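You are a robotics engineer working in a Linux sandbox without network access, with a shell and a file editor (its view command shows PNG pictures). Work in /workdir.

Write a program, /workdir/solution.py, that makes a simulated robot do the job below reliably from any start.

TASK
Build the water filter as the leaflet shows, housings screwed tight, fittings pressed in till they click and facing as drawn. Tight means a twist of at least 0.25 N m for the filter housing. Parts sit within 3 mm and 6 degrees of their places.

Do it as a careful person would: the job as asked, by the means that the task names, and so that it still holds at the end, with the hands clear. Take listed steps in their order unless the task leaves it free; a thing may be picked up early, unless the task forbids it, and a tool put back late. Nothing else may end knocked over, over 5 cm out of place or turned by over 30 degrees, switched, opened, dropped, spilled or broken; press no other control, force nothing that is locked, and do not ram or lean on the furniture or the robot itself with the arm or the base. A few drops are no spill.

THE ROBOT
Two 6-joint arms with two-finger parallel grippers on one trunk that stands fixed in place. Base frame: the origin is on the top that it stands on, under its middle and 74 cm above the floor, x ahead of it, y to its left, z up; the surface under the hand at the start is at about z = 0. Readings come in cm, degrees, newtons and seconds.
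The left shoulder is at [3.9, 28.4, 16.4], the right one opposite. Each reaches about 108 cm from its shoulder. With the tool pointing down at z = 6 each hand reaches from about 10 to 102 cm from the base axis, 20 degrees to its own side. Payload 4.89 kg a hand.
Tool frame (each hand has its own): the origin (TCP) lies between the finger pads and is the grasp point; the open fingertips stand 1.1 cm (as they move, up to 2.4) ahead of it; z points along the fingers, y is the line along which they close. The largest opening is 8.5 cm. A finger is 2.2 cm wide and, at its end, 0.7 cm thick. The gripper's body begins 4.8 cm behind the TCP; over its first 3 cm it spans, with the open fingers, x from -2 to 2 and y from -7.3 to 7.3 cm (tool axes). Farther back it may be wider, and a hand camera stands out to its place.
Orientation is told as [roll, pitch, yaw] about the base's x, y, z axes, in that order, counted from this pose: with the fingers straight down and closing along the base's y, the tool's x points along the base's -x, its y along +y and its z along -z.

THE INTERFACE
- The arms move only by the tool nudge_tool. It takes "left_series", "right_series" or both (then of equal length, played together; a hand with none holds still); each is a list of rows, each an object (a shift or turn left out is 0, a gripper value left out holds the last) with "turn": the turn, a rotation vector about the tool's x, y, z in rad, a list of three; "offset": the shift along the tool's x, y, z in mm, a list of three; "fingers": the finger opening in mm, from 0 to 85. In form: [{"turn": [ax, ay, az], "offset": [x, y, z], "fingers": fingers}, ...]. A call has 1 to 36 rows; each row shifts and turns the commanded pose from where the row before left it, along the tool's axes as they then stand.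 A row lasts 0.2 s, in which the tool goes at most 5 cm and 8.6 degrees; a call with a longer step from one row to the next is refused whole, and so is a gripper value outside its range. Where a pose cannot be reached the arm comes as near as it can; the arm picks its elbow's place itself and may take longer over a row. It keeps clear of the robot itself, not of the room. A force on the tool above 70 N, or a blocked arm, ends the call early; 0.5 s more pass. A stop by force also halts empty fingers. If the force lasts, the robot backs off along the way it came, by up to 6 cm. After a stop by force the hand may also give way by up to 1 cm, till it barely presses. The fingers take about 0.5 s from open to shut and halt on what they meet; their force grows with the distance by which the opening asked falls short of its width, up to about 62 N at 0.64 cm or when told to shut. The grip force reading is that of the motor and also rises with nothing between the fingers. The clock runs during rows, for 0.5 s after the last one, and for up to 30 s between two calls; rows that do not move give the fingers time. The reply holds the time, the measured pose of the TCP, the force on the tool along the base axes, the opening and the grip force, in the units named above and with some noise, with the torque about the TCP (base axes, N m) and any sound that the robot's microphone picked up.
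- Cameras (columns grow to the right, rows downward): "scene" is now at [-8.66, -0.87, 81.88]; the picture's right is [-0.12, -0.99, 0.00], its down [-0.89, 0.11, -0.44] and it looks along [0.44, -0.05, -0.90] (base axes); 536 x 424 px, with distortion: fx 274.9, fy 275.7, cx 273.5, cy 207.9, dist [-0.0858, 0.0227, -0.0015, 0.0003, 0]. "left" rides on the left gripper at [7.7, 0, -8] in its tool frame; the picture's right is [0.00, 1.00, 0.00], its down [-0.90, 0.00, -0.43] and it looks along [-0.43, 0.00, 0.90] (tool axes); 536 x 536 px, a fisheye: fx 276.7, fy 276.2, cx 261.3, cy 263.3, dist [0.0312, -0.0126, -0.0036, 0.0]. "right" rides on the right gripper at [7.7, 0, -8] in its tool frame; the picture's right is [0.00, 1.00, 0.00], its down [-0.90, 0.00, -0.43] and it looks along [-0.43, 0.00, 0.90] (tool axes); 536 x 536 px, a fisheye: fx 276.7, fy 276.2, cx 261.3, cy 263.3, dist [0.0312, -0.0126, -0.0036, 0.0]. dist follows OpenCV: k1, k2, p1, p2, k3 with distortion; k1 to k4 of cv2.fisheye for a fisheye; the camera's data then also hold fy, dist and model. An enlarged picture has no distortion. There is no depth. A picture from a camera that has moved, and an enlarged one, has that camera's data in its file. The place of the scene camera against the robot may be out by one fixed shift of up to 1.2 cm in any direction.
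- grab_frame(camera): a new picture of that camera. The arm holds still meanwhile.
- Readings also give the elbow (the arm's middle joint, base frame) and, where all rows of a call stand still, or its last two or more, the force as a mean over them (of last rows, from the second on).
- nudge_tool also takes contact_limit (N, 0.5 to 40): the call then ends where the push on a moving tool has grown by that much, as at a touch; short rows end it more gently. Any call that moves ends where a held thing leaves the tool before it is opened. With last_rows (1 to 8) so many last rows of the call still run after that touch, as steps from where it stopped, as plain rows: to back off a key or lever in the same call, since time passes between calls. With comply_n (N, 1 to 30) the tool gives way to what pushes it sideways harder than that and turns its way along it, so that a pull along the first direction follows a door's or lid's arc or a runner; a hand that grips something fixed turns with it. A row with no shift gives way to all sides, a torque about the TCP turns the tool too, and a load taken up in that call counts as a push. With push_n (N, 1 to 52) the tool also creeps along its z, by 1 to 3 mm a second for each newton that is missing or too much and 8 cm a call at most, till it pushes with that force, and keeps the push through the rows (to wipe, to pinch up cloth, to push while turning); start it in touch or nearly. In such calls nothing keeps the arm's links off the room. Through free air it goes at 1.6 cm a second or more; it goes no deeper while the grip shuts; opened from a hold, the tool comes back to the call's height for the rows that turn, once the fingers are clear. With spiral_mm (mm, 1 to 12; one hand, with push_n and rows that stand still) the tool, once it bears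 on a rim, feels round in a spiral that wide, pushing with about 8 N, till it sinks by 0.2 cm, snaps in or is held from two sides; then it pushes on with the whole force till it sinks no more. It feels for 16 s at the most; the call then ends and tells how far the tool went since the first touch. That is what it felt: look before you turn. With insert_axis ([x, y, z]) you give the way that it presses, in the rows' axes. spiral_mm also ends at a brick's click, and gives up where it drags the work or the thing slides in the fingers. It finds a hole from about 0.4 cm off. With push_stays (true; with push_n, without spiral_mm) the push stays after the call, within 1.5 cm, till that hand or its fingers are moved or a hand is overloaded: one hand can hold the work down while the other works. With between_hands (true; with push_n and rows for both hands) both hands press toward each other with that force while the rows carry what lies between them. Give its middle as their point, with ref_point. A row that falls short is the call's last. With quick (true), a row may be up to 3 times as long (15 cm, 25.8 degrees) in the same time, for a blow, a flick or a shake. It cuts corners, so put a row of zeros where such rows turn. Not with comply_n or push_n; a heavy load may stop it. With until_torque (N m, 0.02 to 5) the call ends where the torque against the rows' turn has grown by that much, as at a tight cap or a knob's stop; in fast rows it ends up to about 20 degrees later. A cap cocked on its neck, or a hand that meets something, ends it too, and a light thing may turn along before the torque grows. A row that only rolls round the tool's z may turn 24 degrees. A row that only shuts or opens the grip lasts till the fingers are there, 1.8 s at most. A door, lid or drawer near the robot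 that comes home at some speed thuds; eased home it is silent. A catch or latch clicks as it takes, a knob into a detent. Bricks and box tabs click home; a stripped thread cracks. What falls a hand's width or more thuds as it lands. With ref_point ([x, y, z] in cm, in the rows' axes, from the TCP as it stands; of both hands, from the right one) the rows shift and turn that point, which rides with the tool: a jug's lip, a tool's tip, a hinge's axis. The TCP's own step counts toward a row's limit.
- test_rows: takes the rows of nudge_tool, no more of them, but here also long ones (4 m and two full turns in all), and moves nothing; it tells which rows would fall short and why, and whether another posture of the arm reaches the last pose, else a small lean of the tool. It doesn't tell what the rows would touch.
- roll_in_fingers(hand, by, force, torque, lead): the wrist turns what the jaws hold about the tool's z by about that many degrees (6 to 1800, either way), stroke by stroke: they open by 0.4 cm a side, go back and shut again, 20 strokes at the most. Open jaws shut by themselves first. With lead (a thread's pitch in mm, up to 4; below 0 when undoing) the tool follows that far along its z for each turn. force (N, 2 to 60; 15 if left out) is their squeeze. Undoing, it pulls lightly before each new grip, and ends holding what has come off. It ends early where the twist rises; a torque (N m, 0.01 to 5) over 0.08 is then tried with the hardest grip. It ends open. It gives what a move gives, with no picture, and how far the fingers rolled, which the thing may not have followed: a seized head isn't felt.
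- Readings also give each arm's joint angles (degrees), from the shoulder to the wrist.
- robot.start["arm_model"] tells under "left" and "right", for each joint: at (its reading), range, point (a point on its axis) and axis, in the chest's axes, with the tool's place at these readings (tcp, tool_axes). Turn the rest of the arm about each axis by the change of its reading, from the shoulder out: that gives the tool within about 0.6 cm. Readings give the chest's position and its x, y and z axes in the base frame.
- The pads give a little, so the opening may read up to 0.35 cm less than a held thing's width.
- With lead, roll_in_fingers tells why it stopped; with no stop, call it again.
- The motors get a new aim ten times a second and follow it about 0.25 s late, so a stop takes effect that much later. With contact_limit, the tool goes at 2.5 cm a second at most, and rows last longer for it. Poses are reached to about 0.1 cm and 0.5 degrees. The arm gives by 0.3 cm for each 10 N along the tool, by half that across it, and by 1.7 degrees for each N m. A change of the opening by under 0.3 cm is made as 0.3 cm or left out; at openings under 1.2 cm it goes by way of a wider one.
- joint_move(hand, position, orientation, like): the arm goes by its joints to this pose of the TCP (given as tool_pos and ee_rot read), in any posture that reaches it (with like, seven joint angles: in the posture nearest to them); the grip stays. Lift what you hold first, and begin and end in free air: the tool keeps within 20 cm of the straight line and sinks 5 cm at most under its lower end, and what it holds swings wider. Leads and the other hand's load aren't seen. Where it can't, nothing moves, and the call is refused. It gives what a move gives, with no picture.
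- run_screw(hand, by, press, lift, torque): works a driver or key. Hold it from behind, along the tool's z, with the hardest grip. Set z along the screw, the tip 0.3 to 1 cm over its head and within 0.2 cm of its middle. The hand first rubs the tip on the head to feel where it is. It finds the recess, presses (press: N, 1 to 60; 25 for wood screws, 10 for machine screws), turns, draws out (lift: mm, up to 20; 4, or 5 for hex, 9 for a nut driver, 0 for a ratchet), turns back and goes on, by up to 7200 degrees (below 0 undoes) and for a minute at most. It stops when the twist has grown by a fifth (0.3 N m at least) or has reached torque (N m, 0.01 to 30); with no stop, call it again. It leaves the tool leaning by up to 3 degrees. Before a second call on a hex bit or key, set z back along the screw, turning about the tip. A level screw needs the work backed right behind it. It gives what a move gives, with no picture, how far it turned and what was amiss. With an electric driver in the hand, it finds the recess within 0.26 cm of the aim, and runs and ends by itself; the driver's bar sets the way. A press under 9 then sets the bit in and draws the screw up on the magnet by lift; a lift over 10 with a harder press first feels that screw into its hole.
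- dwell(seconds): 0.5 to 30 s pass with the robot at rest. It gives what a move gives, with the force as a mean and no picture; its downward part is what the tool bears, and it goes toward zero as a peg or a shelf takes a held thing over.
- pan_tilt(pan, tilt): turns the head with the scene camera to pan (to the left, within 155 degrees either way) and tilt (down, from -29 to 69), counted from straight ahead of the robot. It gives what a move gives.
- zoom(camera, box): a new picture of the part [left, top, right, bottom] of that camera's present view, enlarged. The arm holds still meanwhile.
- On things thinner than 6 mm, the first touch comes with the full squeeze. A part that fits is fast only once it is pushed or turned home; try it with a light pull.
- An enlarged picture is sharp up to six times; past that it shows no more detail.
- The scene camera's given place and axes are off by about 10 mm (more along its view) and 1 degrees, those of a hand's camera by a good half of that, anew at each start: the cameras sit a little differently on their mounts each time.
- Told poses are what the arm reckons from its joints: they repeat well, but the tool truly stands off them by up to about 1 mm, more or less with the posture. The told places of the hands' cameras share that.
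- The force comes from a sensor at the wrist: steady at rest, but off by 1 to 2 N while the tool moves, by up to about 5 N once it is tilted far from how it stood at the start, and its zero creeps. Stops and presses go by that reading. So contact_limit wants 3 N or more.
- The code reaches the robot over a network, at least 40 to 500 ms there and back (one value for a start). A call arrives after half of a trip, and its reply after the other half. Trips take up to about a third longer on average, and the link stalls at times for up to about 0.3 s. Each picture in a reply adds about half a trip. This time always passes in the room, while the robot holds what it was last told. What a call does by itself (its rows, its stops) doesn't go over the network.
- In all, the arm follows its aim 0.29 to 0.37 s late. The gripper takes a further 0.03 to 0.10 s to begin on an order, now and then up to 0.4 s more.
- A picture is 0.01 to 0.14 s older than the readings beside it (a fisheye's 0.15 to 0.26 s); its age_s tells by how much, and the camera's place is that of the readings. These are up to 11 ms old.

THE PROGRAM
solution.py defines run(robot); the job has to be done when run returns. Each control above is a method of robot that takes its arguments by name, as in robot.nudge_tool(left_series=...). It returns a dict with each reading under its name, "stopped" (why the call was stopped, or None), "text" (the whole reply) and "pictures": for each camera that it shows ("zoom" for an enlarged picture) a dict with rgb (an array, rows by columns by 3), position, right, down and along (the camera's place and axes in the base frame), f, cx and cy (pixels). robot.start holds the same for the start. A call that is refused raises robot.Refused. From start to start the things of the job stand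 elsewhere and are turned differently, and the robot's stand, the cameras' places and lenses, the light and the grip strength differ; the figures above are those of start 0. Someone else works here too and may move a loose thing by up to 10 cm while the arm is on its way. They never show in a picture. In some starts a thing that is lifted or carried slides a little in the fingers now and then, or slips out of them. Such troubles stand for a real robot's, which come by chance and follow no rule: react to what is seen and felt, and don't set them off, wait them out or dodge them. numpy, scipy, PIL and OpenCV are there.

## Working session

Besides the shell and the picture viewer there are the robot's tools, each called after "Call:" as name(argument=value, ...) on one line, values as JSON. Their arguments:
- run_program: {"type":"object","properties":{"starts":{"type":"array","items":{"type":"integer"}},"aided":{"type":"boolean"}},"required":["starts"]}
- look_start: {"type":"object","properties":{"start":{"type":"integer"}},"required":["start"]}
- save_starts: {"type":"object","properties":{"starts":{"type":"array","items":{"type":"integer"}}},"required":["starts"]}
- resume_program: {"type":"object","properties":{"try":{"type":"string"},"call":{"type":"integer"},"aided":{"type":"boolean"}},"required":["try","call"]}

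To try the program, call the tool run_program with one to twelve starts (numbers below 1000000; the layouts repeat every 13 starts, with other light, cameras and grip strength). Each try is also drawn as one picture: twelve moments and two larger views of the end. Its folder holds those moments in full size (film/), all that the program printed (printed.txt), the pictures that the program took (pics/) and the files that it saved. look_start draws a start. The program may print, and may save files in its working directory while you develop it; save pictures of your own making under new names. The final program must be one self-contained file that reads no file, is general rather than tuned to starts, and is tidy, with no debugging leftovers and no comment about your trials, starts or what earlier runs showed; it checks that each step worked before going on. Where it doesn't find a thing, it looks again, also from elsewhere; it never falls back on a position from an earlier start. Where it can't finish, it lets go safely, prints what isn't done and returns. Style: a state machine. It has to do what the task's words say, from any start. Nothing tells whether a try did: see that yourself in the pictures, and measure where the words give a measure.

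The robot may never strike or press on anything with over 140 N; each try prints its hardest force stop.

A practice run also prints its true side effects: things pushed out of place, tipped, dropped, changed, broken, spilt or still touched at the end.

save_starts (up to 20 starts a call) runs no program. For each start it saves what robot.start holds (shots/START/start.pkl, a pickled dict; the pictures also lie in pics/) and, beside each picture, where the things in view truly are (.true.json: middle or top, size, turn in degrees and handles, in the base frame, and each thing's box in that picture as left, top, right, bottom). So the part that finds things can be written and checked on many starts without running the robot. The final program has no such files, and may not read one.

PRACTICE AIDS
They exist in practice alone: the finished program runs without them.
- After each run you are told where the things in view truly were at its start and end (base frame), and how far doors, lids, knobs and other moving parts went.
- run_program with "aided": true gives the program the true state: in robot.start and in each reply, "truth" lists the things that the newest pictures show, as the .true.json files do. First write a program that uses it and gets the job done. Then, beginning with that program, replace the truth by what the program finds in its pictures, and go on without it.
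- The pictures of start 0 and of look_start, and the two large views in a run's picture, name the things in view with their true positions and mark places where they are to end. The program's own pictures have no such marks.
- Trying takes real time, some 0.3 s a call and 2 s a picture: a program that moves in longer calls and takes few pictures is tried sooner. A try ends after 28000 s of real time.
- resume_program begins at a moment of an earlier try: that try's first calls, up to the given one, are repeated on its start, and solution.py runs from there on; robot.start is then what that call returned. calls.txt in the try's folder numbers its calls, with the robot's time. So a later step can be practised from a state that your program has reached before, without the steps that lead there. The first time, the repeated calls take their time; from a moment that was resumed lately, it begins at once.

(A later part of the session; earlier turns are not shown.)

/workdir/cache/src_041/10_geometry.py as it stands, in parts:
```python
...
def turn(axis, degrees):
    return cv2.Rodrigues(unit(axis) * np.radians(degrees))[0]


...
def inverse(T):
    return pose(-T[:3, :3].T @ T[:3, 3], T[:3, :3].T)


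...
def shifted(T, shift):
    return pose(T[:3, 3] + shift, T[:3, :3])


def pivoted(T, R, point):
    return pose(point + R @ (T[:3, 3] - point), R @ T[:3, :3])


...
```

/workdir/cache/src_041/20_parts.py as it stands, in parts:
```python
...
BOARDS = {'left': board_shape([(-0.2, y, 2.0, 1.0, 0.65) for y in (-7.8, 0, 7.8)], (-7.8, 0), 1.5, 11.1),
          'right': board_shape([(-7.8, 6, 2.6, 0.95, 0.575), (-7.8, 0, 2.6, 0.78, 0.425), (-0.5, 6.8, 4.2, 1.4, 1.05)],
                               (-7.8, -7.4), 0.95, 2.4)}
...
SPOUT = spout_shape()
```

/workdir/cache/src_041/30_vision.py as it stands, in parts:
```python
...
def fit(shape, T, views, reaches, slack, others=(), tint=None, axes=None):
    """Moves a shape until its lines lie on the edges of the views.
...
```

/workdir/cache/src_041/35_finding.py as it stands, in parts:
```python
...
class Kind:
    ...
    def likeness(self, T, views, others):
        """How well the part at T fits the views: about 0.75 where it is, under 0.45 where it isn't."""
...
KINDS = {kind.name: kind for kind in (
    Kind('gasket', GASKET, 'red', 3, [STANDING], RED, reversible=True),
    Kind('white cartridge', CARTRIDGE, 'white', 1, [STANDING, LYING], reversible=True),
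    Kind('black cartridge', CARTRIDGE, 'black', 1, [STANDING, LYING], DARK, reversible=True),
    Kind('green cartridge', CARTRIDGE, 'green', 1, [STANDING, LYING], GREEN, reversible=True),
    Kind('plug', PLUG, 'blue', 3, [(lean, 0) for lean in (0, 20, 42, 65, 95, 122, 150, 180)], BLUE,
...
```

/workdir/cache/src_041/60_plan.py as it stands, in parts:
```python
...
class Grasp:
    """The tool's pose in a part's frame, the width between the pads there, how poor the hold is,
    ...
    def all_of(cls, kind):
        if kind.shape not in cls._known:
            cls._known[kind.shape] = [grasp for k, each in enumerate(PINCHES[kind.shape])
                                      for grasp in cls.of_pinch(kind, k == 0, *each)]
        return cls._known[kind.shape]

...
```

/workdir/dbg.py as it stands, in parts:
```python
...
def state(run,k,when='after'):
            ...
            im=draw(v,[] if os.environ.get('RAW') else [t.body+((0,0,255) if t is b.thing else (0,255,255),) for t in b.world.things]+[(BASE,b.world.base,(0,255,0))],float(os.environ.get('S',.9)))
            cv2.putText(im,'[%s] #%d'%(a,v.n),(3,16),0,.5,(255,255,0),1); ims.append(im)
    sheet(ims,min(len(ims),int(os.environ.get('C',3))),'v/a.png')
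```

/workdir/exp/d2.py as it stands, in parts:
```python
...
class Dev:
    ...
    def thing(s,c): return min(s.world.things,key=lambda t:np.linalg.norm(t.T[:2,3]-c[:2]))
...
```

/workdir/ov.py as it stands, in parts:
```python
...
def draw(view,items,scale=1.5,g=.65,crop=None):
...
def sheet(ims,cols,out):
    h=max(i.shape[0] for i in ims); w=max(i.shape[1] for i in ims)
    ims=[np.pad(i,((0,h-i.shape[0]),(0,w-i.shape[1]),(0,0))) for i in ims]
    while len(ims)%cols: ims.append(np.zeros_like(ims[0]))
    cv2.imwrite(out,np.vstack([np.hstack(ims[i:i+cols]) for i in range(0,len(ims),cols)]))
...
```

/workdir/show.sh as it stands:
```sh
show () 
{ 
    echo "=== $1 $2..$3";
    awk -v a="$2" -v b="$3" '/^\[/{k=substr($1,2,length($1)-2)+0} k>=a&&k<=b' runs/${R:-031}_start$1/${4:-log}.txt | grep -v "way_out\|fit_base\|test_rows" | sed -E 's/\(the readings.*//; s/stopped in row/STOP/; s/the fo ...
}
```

```bash
cd /workdir; sed -n 1,135p src/35_finding.py
```

```text
# --------------------------------------------------------------------------- finding the parts

FOUND = 0.5
SPINS = np.array([flat_pose(0, 0, yaw) for yaw in range(0, 360, 15)])


class Kind:
    """A sort of part.

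    rests are the ways (tilt, spin about its own axis) in which it tends to lie, marks are (paint,
    points) on its outside, and lookalikes are moves in its own frame that hardly change its outline.
    faces are (middle, normal, has a spot) of two ends that only a spot in the middle of one tells apart."""

    def __init__(self, name, shape, paint, count, rests, tint=None, marks=(), lookalikes=(), faces=(),
                 is_round=True, reversible=False):
        self.name, self.shape, self.paint, self.count, self.tint = name, shape, paint, count, tint
        self.rests, self.marks, self.lookalikes, self.faces = rests, marks, lookalikes, faces
        self.is_round, self.reversible = is_round, reversible
        self.tolerance = float(np.clip(0.08 * shape.size, 0.2, 0.35))

    def resting(self, R):
        """The part turned by R, with its middle over the origin and its lowest point at height 0."""
        return pose(-np.r_[(R @ self.shape.centre)[:2], (self.shape.skin()[:, :3] @ R[2]).min()], R)

    def attitudes(self, any_way=False):
        """The attitudes that are worth a try in a search."""
        step = np.clip(np.degrees(3 * self.tolerance / self.shape.size), 10, 30) * (1.3 if any_way else 1)
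        rests, found = self.rests, []
        if any_way:
            leans = np.linspace(0, 180, 1 + 2 * int(np.ceil(90 / step)))
            rests = [(lean, spin) for lean in leans[leans <= (90 if self.reversible else 180)]
                     for spin in ([0] if self.is_round or lean % 180 == 0 else np.arange(0, 360, 45))]
        for lean, spin in rests:
            span = 180 if self.reversible and lean == 90 else 360
            count = max(1, round(span / step * (np.sin(np.radians(lean)) if self.is_round else 1)))
            found += [self.resting(turn(Z, yaw) @ turn(Y, lean) @ turn(Z, spin))
                      for yaw in np.linspace(0, span, count, endpoint=False)]
        return found

    def stances(self, T):
        """All poses that put the part just where T puts it."""
        if not self.is_round:
            return T[None]
        if tilt(T) > 1:
            T = T @ flat_pose(0, 0, angle_about(T[:3, 2], T[:3, 1], cross(Z, T[:3, 2])))
        ends = [T, T @ end_for_end(self.shape.centre)] if self.reversible and tilt(T) > 45 else [T]
        return np.concatenate([end @ SPINS for end in ends])

    def likeness(self, T, views, others):
        """How well the part at T fits the views: about 0.75 where it is, under 0.45 where it isn't."""
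        on_edges, visible = agreement(self.shape, T, views, others, self.tint)
        score = on_edges * min(1, 0.35 + painted(self.shape, T, views, self.paint, others)) * min(1, 0.6 + visible)
        for paint, points in self.marks:
            score *= min(1, 0.7 + 0.5 * painted(self.shape, T, views, paint, others, points))
        for view, (middle, normal, has_spot) in itertools.product(views, self.faces):
            rings = carry(T, [ring(middle, normal, radius) for radius in (0.1, 0.25, 0.8)])
            if unit(view.eye - carry(T, middle)) @ T[:3, :3] @ normal > 0.3 and not view.hidden(rings[2], others).any():
                tones = sample(view.tones, view.project(rings)).mean(axis=2)
                contrast = np.percentile(np.abs(tones[:2] - np.median(tones[2])), 80)
                score *= 1 - 0.2 * abs(has_spot - np.clip((contrast - 0.14) / 0.2, 0, 1))
        return score

    def score(self, T, views, others):
        """The likeness of a loose part, which cannot lie within the others."""
        return self.likeness(T, views, others) * (1 - clash((self.shape, T), others)) ** 2

    def refine(self, T, views, others):
        """The part that the views show near T."""
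        slack = [2 * self.tolerance] * 3 + [np.degrees(2 * self.tolerance / self.shape.size)] * 3
        T = fit(self.shape, T, views, [self.tolerance, self.tolerance / 2, 0.1, 0.06, 0.04], slack, others, self.tint)
        return Thing(self, T, self.score(T, views, others))

    def best_reading(self, thing, views, others):
        """The thing, or the lookalike of it that fits better, set straight if it stands."""
        rivals = sorted((thing.T @ move for move in self.lookalikes), key=lambda T: -self.score(T, views, others))
        thing = max([thing] + [self.refine(T, views, others) for T in rivals[:3]], key=lambda t: t.score)
        T = thing.T @ end_for_end(self.shape.centre) if self.reversible and tilt(thing.T) > 90 else thing.T
        if tilt(T) < 15:
            upright = pivoted(T, swing(T[:3, 2], Z), carry(T, self.shape.centre))
            level = min((0, BOARD_TOP, RAIL_TOP, SLAB_TOP), key=lambda z: abs(z - upright[2, 3]))
            if abs(level - upright[2, 3]) < (0.35 if self.reversible else 0.1):
                upright = raised(upright, level - upright[2, 3])
            upright = fit(self.shape, upright, views, [0.15, 0.1, 0.05], (0.3, 0.3, 0, 0, 0, 3), others, self.tint)
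            if tilt(T) < 2 + 4 / self.shape.size or self.score(upright, views, others) > thing.score - 0.04:
                T = upright
        return Thing(self, T, thing.score)


class Thing:
    """One part, with the tool poses that failed on it and the places where it has been laid on the table.

    In the filter it has a seat and may have been turned; once it has been pressed, `pressed` tells whether that went all the way."""

    def __init__(self, kind, T, score):
        self.kind, self.T, self.score = kind, T, score
        self.failed, self.stays, self.seat, self.pressed, self.turned = [], [], None, None, 0.0

    @property
    def centre(self):
        return carry(self.T, self.kind.shape.centre)

    @property
    def body(self):
        return self.kind.shape, self.T


def end_for_end(point, axis=Y, degrees=180):
    return pivoted(np.eye(4), turn(axis, degrees), np.array(point, float))


RED, BLUE, GREEN, DARK = (1, -0.8, -0.3), (-1, -0.3, 0.8), (-1, 0.4, -0.1), (-1, -1, -1)
STANDING, LYING, UPSIDE_DOWN, DIAL = (0, 0), (90, 0), (180, 0), np.array([0, 0, 4.2])
KINDS = {kind.name: kind for kind in (
    Kind('gasket', GASKET, 'red', 3, [STANDING], RED, reversible=True),
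    Kind('white cartridge', CARTRIDGE, 'white', 1, [STANDING, LYING], reversible=True),
    Kind('black cartridge', CARTRIDGE, 'black', 1, [STANDING, LYING], DARK, reversible=True),
    Kind('green cartridge', CARTRIDGE, 'green', 1, [STANDING, LYING], GREEN, reversible=True),
    Kind('plug', PLUG, 'blue', 3, [(lean, 0) for lean in (0, 20, 42, 65, 95, 122, 150, 180)], BLUE,
         lookalikes=[end_for_end((0, 0, 0.95), axis) for axis in (X, Y)]),
    Kind('housing', HOUSING, 'clear', 3, [STANDING, UPSIDE_DOWN, (80, 0), LYING, (100, 0)],
         lookalikes=[end_for_end(HOUSING.centre)]),
    Kind('gauge', GAUGE, 'any', 1, [STANDING, LYING, (90, 180)], is_round=False,
         marks=[('brass', ring(1.8 * Z, Z, 0.67))], faces=[(DIAL + 0.85 * X, X, True), (DIAL - 0.85 * X, -X, False)],
         lookalikes=[end_for_end(DIAL, X, a) @ flat_pose(0, 0, b) for a in range(0, 360, 15) for b in (0, 180)]),
    Kind('elbow', ELBOW, 'white', 1, [STANDING, (90, 90), (90, -90)], is_round=False,
         marks=[('bluish', ring((2.96, 0, 3.03), X, 0.61))], lookalikes=[end_for_end((0, 0, 3.03), X - Z)]),
    Kind('knob', KNOB, 'blue', 1, [(lean, 0) for lean in range(0, 181, 30)], BLUE,
         faces=[(0 * Z, -Z, True), (2 * Z, Z, False)], lookalikes=[end_for_end(KNOB.centre)]),
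    Kind('collar', COLLAR, 'metal', 1, [STANDING], reversible=True),
    Kind('spout', SPOUT, 'any', 1, [STANDING, (90, 90), (90, -90)], is_round=False))}


def clash(body, bodies):
    """The share of a body that lies in the table or in other bodies. A loose part counts as solid throughout."""
    shape, T = body
```

```bash
cd /workdir; cat > t61.py <<'E'
# spout in hand: likeness as a function of the slide along the tool's z
from dbg import *
def scan(run,k,i):
    b,V=state(run,k); v=V[i]; kind=KINDS['spout']; hand=b.hand
    G0=[g for g in Grasp.all_of(kind) if g.is_sure]
    # nominal grip: the sure grasp nearest to the stored one
    held=inverse(V[-1].tool)@b.thing.T
    g=min(G0,key=lambda g:np.abs(inverse(g.G)-held).sum()); grip=inverse(g.G)
    out=[]
    for z in np.arange(-0.6,1.9,0.3):
        best=(0,None)
        for turned,x in ((0,0),):
            T=v.tool@shifted(pivoted(grip,turn(Y,turned),1.5*Z),(x,0,z))
            T=fit(kind.shape,T,[v],[0.15,0.08,0.05,0.03],(0.2,0.08,0.2,.3,5,.3),(),kind.tint,v.tool[:3,:3])
            d=inverse(v.tool)@T
            out.append('%.2f(%.1f,%.1f)'%(kind.likeness(T,[v],()),(d-grip)[0,3],(d-grip)[2,3]))
    print(run[-3:],k,v.n,' '.join(out))
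for k,i in ((191,1),(192,0),(193,0),(195,0),(196,0)): scan('042_start119',k,i)
for run,k in (('042_start115',193),('042_start121',202),('042_start108',219),('042_start110',217),('042_start111',244),('042_start112',216),('042_start113',204),('042_start116',216)):
    scan(run,k,-1); scan(run,k+1,0); scan(run,k+2,0)
E
python3 t61.py
```

```text
119 191 922 0.64(0.3,-0.7) 0.65(0.2,-0.4) 0.66(0.0,-0.0) 0.67(-0.1,0.3) 0.74(0.1,0.6) 0.76(0.0,0.9) 0.74(-0.1,1.2) 0.72(-0.2,1.5) 0.71(-0.2,1.8)
119 192 925 0.70(-0.2,-0.6) 0.71(-0.2,-0.2) 0.75(0.0,-0.0) 0.76(-0.1,0.3) 0.79(-0.2,0.7) 0.81(-0.3,1.0) 0.80(-0.3,1.3) 0.77(-0.3,1.6) 0.76(-0.4,1.9)
119 193 929 0.62(0.2,-0.7) 0.64(0.1,-0.3) 0.67(0.0,0.0) 0.72(-0.1,0.3) 0.74(-0.2,0.7) 0.72(-0.3,1.0) 0.69(0.1,1.2) 0.70(0.0,1.5) 0.69(-0.1,1.8)
119 195 936 0.61(0.2,-0.7) 0.61(0.0,-0.3) 0.62(0.1,-0.0) 0.63(0.0,0.3) 0.65(-0.1,0.6) 0.71(0.4,0.8) 0.68(0.2,1.1) 0.76(0.5,1.4) 0.78(0.4,1.7)
119 196 939 0.64(0.0,-0.6) 0.65(-0.1,-0.3) 0.70(0.1,-0.0) 0.70(-0.0,0.3) 0.73(0.1,0.6) 0.75(0.2,0.9) 0.79(0.3,1.2) 0.77(0.2,1.4) 0.76(0.1,1.7)
115 193 929 0.45(0.1,-0.6) 0.53(0.3,-0.4) 0.51(0.2,-0.1) 0.54(0.1,0.3) 0.56(-0.0,0.6) 0.56(-0.1,0.9) 0.58(-0.2,1.3) 0.61(0.1,1.5) 0.64(0.1,1.8)
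115 194 932 0.66(0.3,-0.6) 0.67(0.2,-0.3) 0.67(0.1,-0.0) 0.67(0.0,0.3) 0.66(-0.0,0.6) 0.65(0.0,0.9) 0.65(-0.1,1.2) 0.65(-0.1,1.5) 0.65(-0.1,1.8)
115 195 936 0.76(0.3,-0.7) 0.77(0.2,-0.4) 0.78(0.1,-0.1) 0.77(0.0,0.3) 0.77(-0.1,0.6) 0.76(-0.2,0.9) 0.75(-0.2,1.3) 0.73(0.2,1.4) 0.73(0.1,1.8)
121 202 960 0.64(-0.1,-0.6) 0.74(0.4,-0.4) 0.76(0.3,-0.1) 0.75(0.2,0.2) 0.73(0.0,0.6) 0.73(-0.1,0.9) 0.74(-0.2,1.2) 0.77(0.3,1.4) 0.77(0.2,1.8)
121 203 963 0.71(0.1,-0.6) 0.77(0.3,-0.4) 0.80(0.2,-0.0) 0.82(0.1,0.3) 0.81(-0.0,0.6) 0.80(-0.1,0.9) 0.77(-0.1,1.2) 0.80(-0.1,1.5) 0.79(0.0,1.8)
121 204 966 0.68(0.1,-0.6) 0.76(0.3,-0.3) 0.78(0.2,-0.1) 0.78(0.1,0.3) 0.79(-0.0,0.6) 0.79(-0.1,0.9) 0.78(-0.2,1.2) 0.73(0.1,1.5) 0.71(0.1,1.8)
108 219 1028 0.67(-0.2,-0.5) 0.71(0.2,-0.4) 0.72(0.1,-0.0) 0.73(-0.0,0.3) 0.72(-0.1,0.7) 0.72(-0.2,0.9) 0.71(0.2,1.2) 0.71(0.1,1.5) 0.67(0.0,1.8)
108 220 1031 0.81(0.1,-0.6) 0.84(0.0,-0.2) 0.85(-0.1,0.1) 0.85(-0.2,0.3) 0.81(-0.1,0.6) 0.79(-0.2,0.9) 0.75(-0.1,1.3) 0.77(-0.2,1.6) 0.76(-0.0,1.8)
108 221 1035 0.70(0.0,-0.6) 0.80(0.2,-0.3) 0.81(0.1,-0.0) 0.81(-0.1,0.3) 0.80(-0.1,0.6) 0.79(-0.1,0.9) 0.78(0.1,1.2) 0.76(0.0,1.5) 0.75(-0.1,1.8)
110 217 1054 0.67(-0.2,-0.5) 0.75(0.3,-0.4) 0.74(0.2,-0.1) 0.71(0.1,0.3) 0.68(0.0,0.6) 0.73(-0.1,0.9) 0.73(-0.2,1.2) 0.73(0.2,1.4) 0.70(0.1,1.8)
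110 218 1058 0.76(0.1,-0.6) 0.77(0.1,-0.3) 0.77(-0.1,0.0) 0.76(-0.3,0.4) 0.71(0.0,0.6) 0.75(-0.0,0.9) 0.76(-0.1,1.2) 0.75(-0.2,1.6) 0.74(-0.3,1.9)
110 219 1062 0.73(-0.0,-0.6) 0.83(0.3,-0.4) 0.83(0.2,-0.1) 0.82(0.1,0.3) 0.82(-0.0,0.6) 0.82(-0.1,0.9) 0.80(-0.2,1.2) 0.79(-0.0,1.5) 0.78(-0.1,1.8)
111 244 1131 0.62(0.2,-0.7) 0.62(0.1,-0.3) 0.65(-0.0,0.0) 0.67(-0.1,0.3) 0.68(0.2,0.5) 0.66(0.1,0.9) 0.67(0.0,1.2) 0.68(-0.1,1.5) 0.67(-0.2,1.9)
111 245 1135 0.78(-0.1,-0.5) 0.79(-0.3,-0.2) 0.74(-0.1,0.1) 0.72(-0.2,0.4) 0.71(-0.3,0.7) 0.67(0.1,0.9) 0.67(-0.0,1.2) 0.65(-0.1,1.5) 0.65(-0.2,1.9)
111 246 1139 0.80(0.1,-0.6) 0.80(0.0,-0.3) 0.79(0.1,-0.0) 0.77(-0.0,0.3) 0.77(0.0,0.6) 0.75(-0.1,0.9) 0.75(0.0,1.2) 0.73(-0.1,1.5) 0.72(-0.2,1.9)
112 216 1017 0.58(-0.2,-0.5) 0.58(-0.3,-0.2) 0.59(-0.2,0.1) 0.60(-0.3,0.4) 0.62(0.3,0.5) 0.60(0.2,0.9) 0.61(0.1,1.2) 0.63(0.0,1.5) 0.63(-0.1,1.8)
112 217 1020 0.60(0.1,-0.6) 0.61(-0.0,-0.3) 0.68(0.4,-0.1) 0.68(0.3,0.2) 0.68(0.2,0.5) 0.66(-0.1,0.9) 0.66(0.0,1.2) 0.67(-0.0,1.5) 0.67(-0.1,1.8)
112 218 1024 0.65(0.0,-0.6) 0.66(0.0,-0.3) 0.71(0.1,-0.0) 0.71(0.1,0.3) 0.76(0.2,0.5) 0.76(0.1,0.9) 0.78(0.0,1.2) 0.78(-0.0,1.5) 0.77(-0.1,1.8)
113 204 967 0.59(-0.5,-0.5) 0.57(-0.2,-0.2) 0.56(0.2,-0.1) 0.57(0.1,0.3) 0.58(0.0,0.6) 0.59(-0.0,0.9) 0.61(-0.1,1.3) 0.62(-0.2,1.6) 0.61(0.1,1.8)
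113 205 970 0.74(0.3,-0.7) 0.77(0.3,-0.3) 0.79(0.2,-0.0) 0.77(0.1,0.2) 0.74(0.1,0.6) 0.75(0.2,0.9) 0.75(0.1,1.2) 0.75(-0.0,1.5) 0.75(-0.1,1.8)
113 206 974 0.73(0.4,-0.7) 0.75(0.3,-0.4) 0.74(0.2,-0.1) 0.75(0.1,0.3) 0.75(0.0,0.6) 0.74(-0.1,0.9) 0.72(-0.2,1.2) 0.72(0.1,1.5) 0.71(0.1,1.8)
116 216 1006 0.66(0.3,-0.7) 0.73(0.2,-0.4) 0.74(0.1,-0.1) 0.70(-0.0,0.3) 0.70(-0.1,0.6) 0.70(-0.2,1.0) 0.70(0.3,1.1) 0.69(0.2,1.5) 0.67(0.1,1.8)
116 217 1009 0.81(0.3,-0.7) 0.81(0.2,-0.4) 0.83(0.1,-0.1) 0.80(0.0,0.3) 0.81(-0.1,0.6) 0.81(-0.2,0.9) 0.79(0.2,1.1) 0.75(0.1,1.5) 0.73(-0.0,1.8)
116 218 1012 0.79(0.3,-0.7) 0.81(0.2,-0.3) 0.81(0.1,-0.1) 0.80(-0.0,0.3) 0.82(-0.2,0.6) 0.78(-0.0,0.9) 0.80(0.0,1.2) 0.78(-0.1,1.5) 0.77(-0.1,1.8)
```

```bash
cd /workdir; grep -l "first_move spout.*holder" runs/*/log.txt; grep -c "" /dev/null; export R=042; source show.sh; show 119 212 245 log 170 | grep -v "^\[.*\(choose\|recover\)"; sed -n 95,135p src/60_plan.py
```

```text
runs/042_start119/log.txt
0
=== 119 212..245
[213] locate #1008 t1550 real2357 spout
      detect ['spout'] any=(False,) 
      detect ['spout'] any=(True,) (2.6s)
[214] seek #1016 t1560 real2369 spout
      detect ['spout'] any=(False,) (3.0s)
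      detect ['spout'] any=(True,)
          spout 0.67 [45.31 -2.46  2.72] t99.6 y16  (57.8s)
[215] seek #1025 t1572 real2442 spout
[217] locate #1025 t1572 real2442 spout
      detect ['spout'] any=(False,)
          spout 0.66 [45.58 -2.49  2.36] t97.8 y17  
[218] pick #1036 t1612 real2468 spout
      first_move spout n44 None 
      first_move spout n448 8.03 right w1.10 gcost1.62 lean31 open2.7 -> table lean12 
      fit in pick moved [ 0.07  0.1  -0.  ] [ 0.  -0.  -0.8] agree 0.73 vis 0.89 0.73 
  !!! TROUBLE the fingers did not shut on the part as planned
[221] locate #1049 t1634 real2485 spout
      detect ['spout'] any=(False,)
          spout 0.58 [45.81 -2.36  2.26] t96.8 y18  
      detect ['spout'] any=(True,)
          spout 0.69 [46.4  -2.11  1.23] t92.2 y21  (3.5s)
[222] pick #1058 t1644 real2498 spout
      first_move spout n4 None 
      first_move spout n499 10.44 right w1.10 gcost1.77 lean32 open1.8 -> table lean12 
      fit in pick moved [-0.09 -0.08 -0.  ] [ 0.   0.  -0.7] agree 0.65 vis 1.00 0.65 
  !!! TROUBLE the fingers did not shut on the part as planned
[225] locate #1072 t1671 real2518 spout
      detect ['spout'] any=(False,)
          spout 0.77 [46.75 -1.84  1.1 ] t92.9 y18  
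[226] pick #1081 t1682 real2528 spout
      first_move spout n0 None 
      first_move spout n0 None 
      first_move spout n0 None 
[227] shove #1081 t1682 real2529 spout
[228] seek #1091 t1711 real2552 spout
      detect ['spout'] any=(False,) (3.3s)
      detect ['spout'] any=(True,)
          spout 0.73 [42.64  1.03  1.03] t90.4 y37  (67.6s)
[229] seek #1102 t1722 real2634 spout
[231] locate #1102 t1722 real2634 spout
      detect ['spout'] any=(False,)
          spout 0.73 [42.69  1.01  1.13] t92.6 y35  
[232] pick #1111 t1760 real2662 spout
      first_move spout n0 None 
      first_move spout n0 None 
      first_move spout n0 None 
[233] shove #1111 t1760 real2663 spout
[234] seek #1121 t1787 real2686 spout
      detect ['spout'] any=(False,)
          spout 0.72 [40.6   3.38  1.22] t92.6 y40  (3.4s)
      detect [] any=(True,) 
[235] seek #1132 t1801 real2702 spout
[237] locate #1132 t1801 real2702 spout
      detect ['spout'] any=(False,)
          spout 0.81 [40.86  3.7   1.11] t92.6 y39  
[238] pick #1141 t1812 real2713 spout
      first_move spout n30 5.06 right w1.00 gcost0.83 lean33 open2.6 -> holder lean60 
      fit in pick moved [-0.01  0.    0.  ] [ 0.  0. -0.] agree 0.76 vis 0.72 0.76 
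      measure_grip 0.63 d[-0.05 -0.04  0.21] r[-0.1 -1.3 -0.3] w0.99 at [40.78  3.75  4.07] t91.0 y39  
[239] bring #1152 t1828 real2726 spout
      first_move spout n6 3.25 right w1.00 gcost0.00 lean32 open1.0 -> holder lean59 
      measure_grip 0.73 d[ 0.04 -0.01  0.05] r[-0.1  0.  -0.3] w0.99 at [ 36.54 -28.5    5.66] t1.7 y30  
[240] align #1156 t1836 real2736 spout
  !!! TROUBLE the part met something on its way down
      measure_grip 0.71 d[ 0.02 -0.02  0.05] r[-0.1  0.  -0.3] w0.99 at [ 36.49 -28.81   7.41] t0.2 y30  
[242] bring #1162 t1844 real2743 spout
      first_move spout n6 3.25 right w1.00 gcost0.00 lean60 open1.0 -> holder lean60 
      measure_grip 0.75 d[ 0.05 -0.02  0.01] r[-0.1  0.3 -0.3] w0.99 at [ 36.59 -28.65   5.68] t0.1 y30  
[243] align #1165 t1846 real2746 spout
  !!! TROUBLE the part met something on its way down
[245] finish #1166 t1848 real2748 spout
END todo 1 troubles 8 t1867 real2767

    def frame(self, world):
        return {'base': world.base, 'table': np.eye(4), **world.boards}[self.support]

    def poses(self):
        """The poses on the support, differing in more than a round part's spin, that put a part in this seat."""
        if not self.any_yaw or (self.kind.is_round and tilt(self.T) < 1):
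            return self.T[None]
        middle = pose(self.T[:3, 3] if tilt(self.T) < 1 else carry(self.T, self.kind.shape.centre))
        return middle @ SPINS[::2] @ inverse(middle) @ self.T


def assembly():
    """The seats in the base, in the leaflet's order."""
    def stage(kind, z, mouth, **more):
        return [Seat(f'{kind.format(colour)} at the {colour} dot', kind.format(colour), 'base', pose((x, 0, z)), mouth, **more)
                for colour, x in STAGES.items()]

    def fitting(kind, port, z, mouth, yaw=0, fit='click'):
        return [Seat(kind, kind, 'base', flat_pose(*PORTS[port], yaw, z), mouth, fit=fit)]

    return (stage('gasket', SLAB_TOP, 1.8, landing=2.0, fit='hook') + stage('{} cartridge', SLAB_TOP, 1.8)
            + stage('plug', 10.9, 0.8, fit='push') + stage('housing', 3.68, 1.32, shaft=9.6, landing=0.95, fit='screw')
            + fitting('gauge', 'gauge', 3.4, 1.2, -90) + fitting('elbow', 'elbow', 3.4, 1.2, 180)
            + fitting('knob', 'knob', 3.84, 1.21) + fitting('collar', 'spout', SLAB_TOP, 1.4, fit=None)
            + fitting('spout', 'spout', 3.4, 1.2))


HOLDERS = [Seat('holder', kind, side, pose(place), *heights, any_yaw=True) for kind, side, place, *heights in (
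    *(('plug', 'left', (-0.2, y, 1.2), 0.8) for y in (-7.8, 0, 7.8)), ('elbow', 'right', (-7.8, 6, 1.4), 1.2),
    ('gauge', 'right', (-7.8, 0, 1.4), 1.2), ('spout', 'right', (-0.5, 6.8, 1.4), 1.6, 2.8))]
STEADY = {  # how a part may be left on the table: (tilt, spin, cost)
    GASKET: [(0, 0, 0), (35, 0, 0.3)], COLLAR: [(0, 0, 0)], PLUG: [(41, 0, 0.2), (122, 0, 0.2)],
    **dict.fromkeys((CARTRIDGE, HOUSING, KNOB), [(0, 0, 0), (90, 0, 0.8)]),
    GAUGE: [(90, 0, 0), (90, 180, 0)], ELBOW: [(90, 85, 0), (90, -85, 0)], SPOUT: [(90, 90, 0), (90, -90, 0)]}


def roomy_places(world, thing):
    """Up to four points on the table with room for the thing and a hand."""
    places = grid((22, -42), (52, 42), 2, 1.0)
    room = gaps(np.pad(places, ((0, 0), (0, 1))), world.bodies(thing) + world.room, 9, table=False)
```

```bash
cd /workdir; cat > t62.py <<'E'
from dbg import *
ims=[]
run='042_start119'
for k,i in ((205,1),(206,0),(208,0),(209,0),(239,0),(242,0)):
    b,V=state(run,k); v=V[i]
    im=draw(v,[(SPOUT,b.thing.T,(0,0,255)),(BOARDS['right'],b.world.boards['right'],(255,0,0))],1.1); cv2.putText(im,'[%s] #%d'%(k,v.n),(3,16),0,.5,(255,0,0),1); ims.append(im)
sheet(ims,3,'v/a.png')
E
python3 t62.py
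```

```text
(no output)
```

View /workdir/v/a.png

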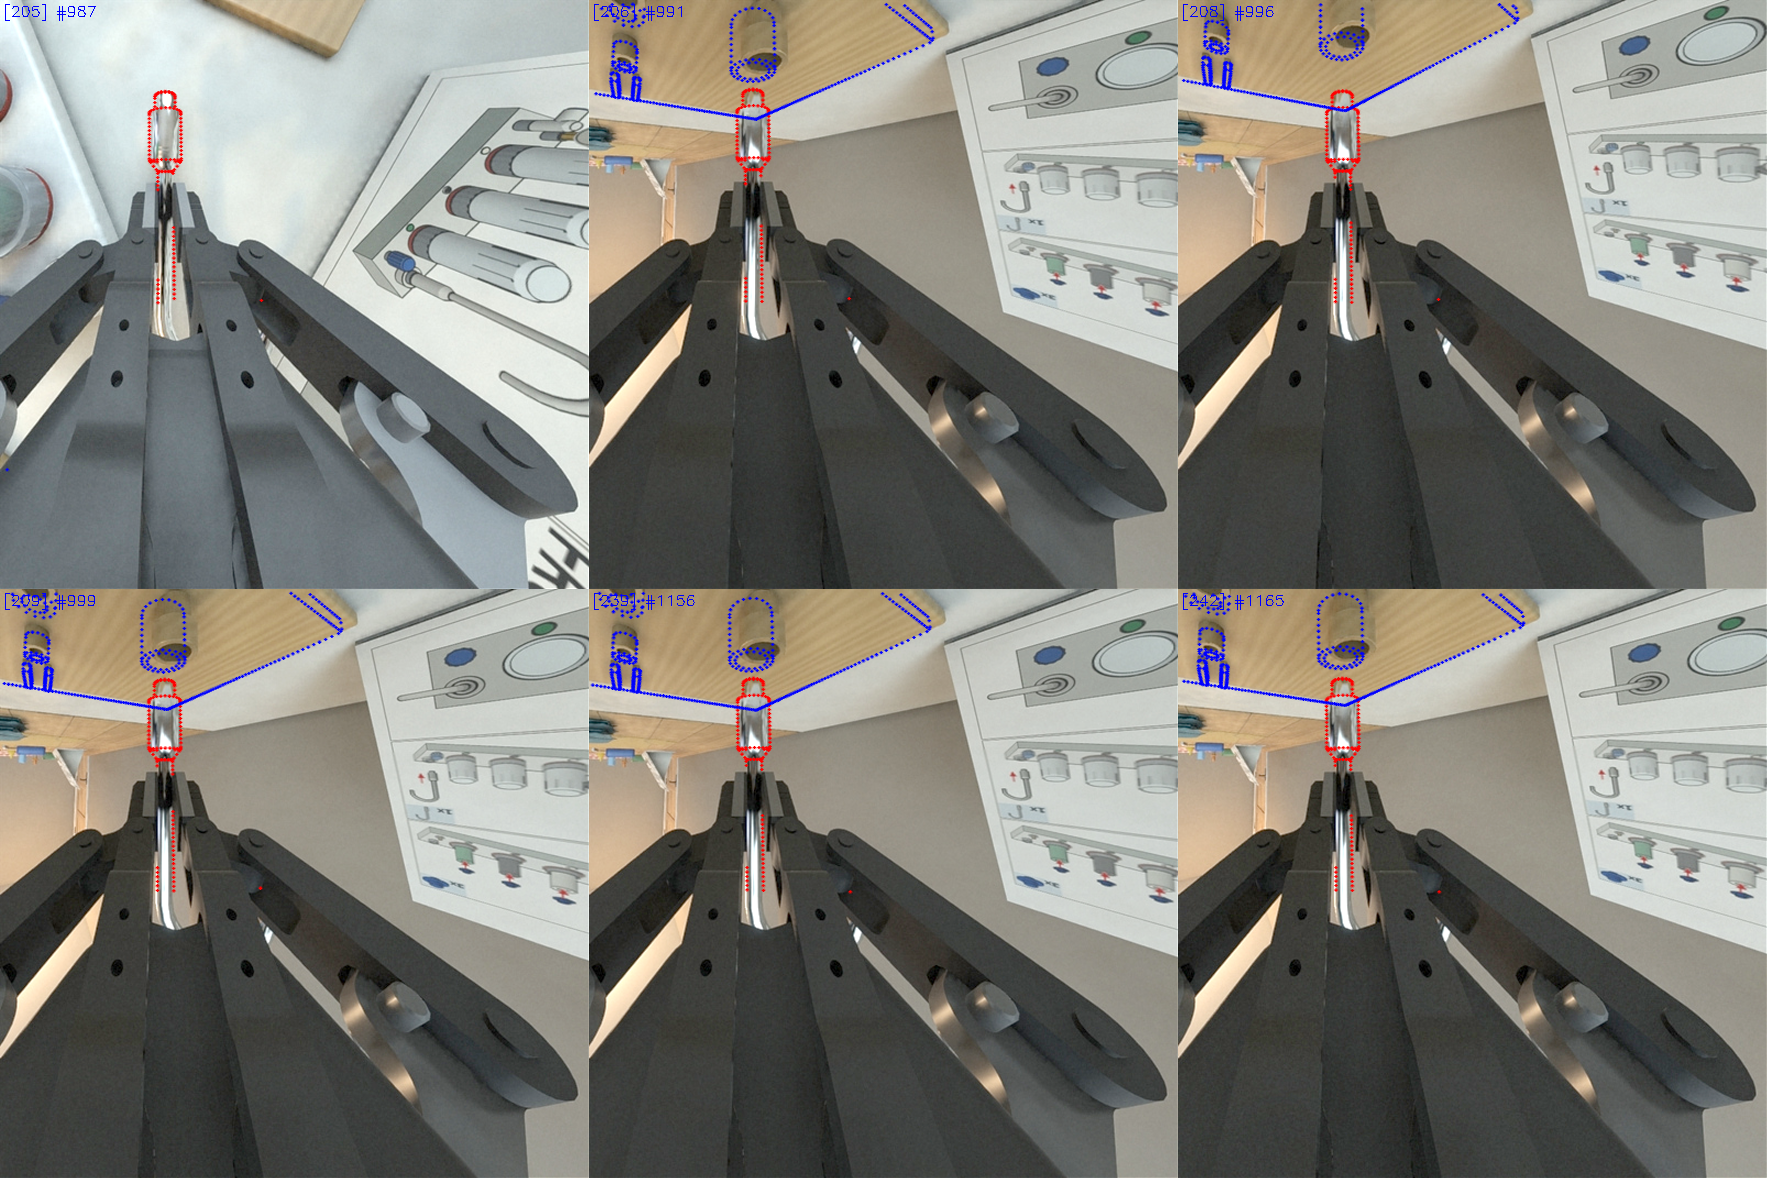

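```bash
cd /workdir; for f in runs/03[3-9]_start*/log.txt runs/04*_start*/log.txt; do awk -v f=$f '/^\[/{seat=$0} /seen/{if(flag){print f, flagseat, "BEFORE", last, "AFTER", $0; flag=0}; last=$0} /press pressed False/{flag=1; flagseat=seat}' $f; done | sed -E 's/ +/ /g; s/yawerr [^A]*//g; s/#[0-9]+ t[0-9]+ real[0-9]+//; s/runs\///; s/\/log.txt//' | cut -c1-220; grep -h "press pressed" runs/03[3-9]_start*/log.txt runs/04*_start*/log.txt | sort | uniq -c | sort -rn | head -3
```

```text
042_start109 [35] press  gasket at the green dot BEFORE seen 0.87 [24.23 -8.78 4.6 ] t8.6 y-160 off [ 0.06 -0.02 1.41] AFTER seen 0.91 [24.17 -8.71 4.31] t9.7 y-160 off [-0. 0.06 1.11] 
     96       press pressed True 
      1       press pressed False 
```

```bash
cd /workdir; cp -r src cache/src_042; cat ed.py; grep -n "pressed" src/*.py | cut -c1-210
```

```text
def sub(p,*pairs):
    import glob
    p=glob.glob('/workdir/src/%s*'%p)[0] if p[:2].isdigit() else p; s=open(p).read()
    for a,b in zip(pairs[::2],pairs[1::2]):
        assert a in s,(p,a); s=s.replace(a,b)
    open(p,'w').write(s)
def between(p,a,b,new):
    import glob
    p=glob.glob('/workdir/src/%s*'%p)[0] if p[:2].isdigit() else p; s=open(p).read()
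    i=s.index(a); j=s.index(b,i) if b else len(s); open(p,'w').write(s[:i]+new+s[j:])
src/35_finding.py:92:    In the filter it has a seat and may have been turned; once it has been pressed, `pressed` tells whether that went all the way."""
src/35_finding.py:96:        self.failed, self.stays, self.seat, self.pressed, self.turned = [], [], None, None, 0.0
src/70_builder.py:292:            move.seat, move.target, self.frame, thing.pressed = self.seat, self.seat.T, self.world.base, False
src/70_builder.py:296:        thing.failed, thing.pressed, self.second_chance = [], None, True
src/70_builder.py:395:                hand.feel(raised(hand.aim, (self.tool_at(-1.7 if self.thing.pressed is None else -4.5) - hand.aim)[2, 3]), force, 0.2)
src/70_builder.py:441:        if entered and seat.fit != 'click' and (height < 0.55 if thing.pressed else height < 0.2 and tilt(thing.T) < 5):
src/70_builder.py:443:        if (centred if seat.fit == 'hook' else entered) and (thing.pressed is None or height < seat.mouth / 2):
src/70_builder.py:467:        thing.pressed = abs((hand.T - down)[2, 3]) < 0.25
```

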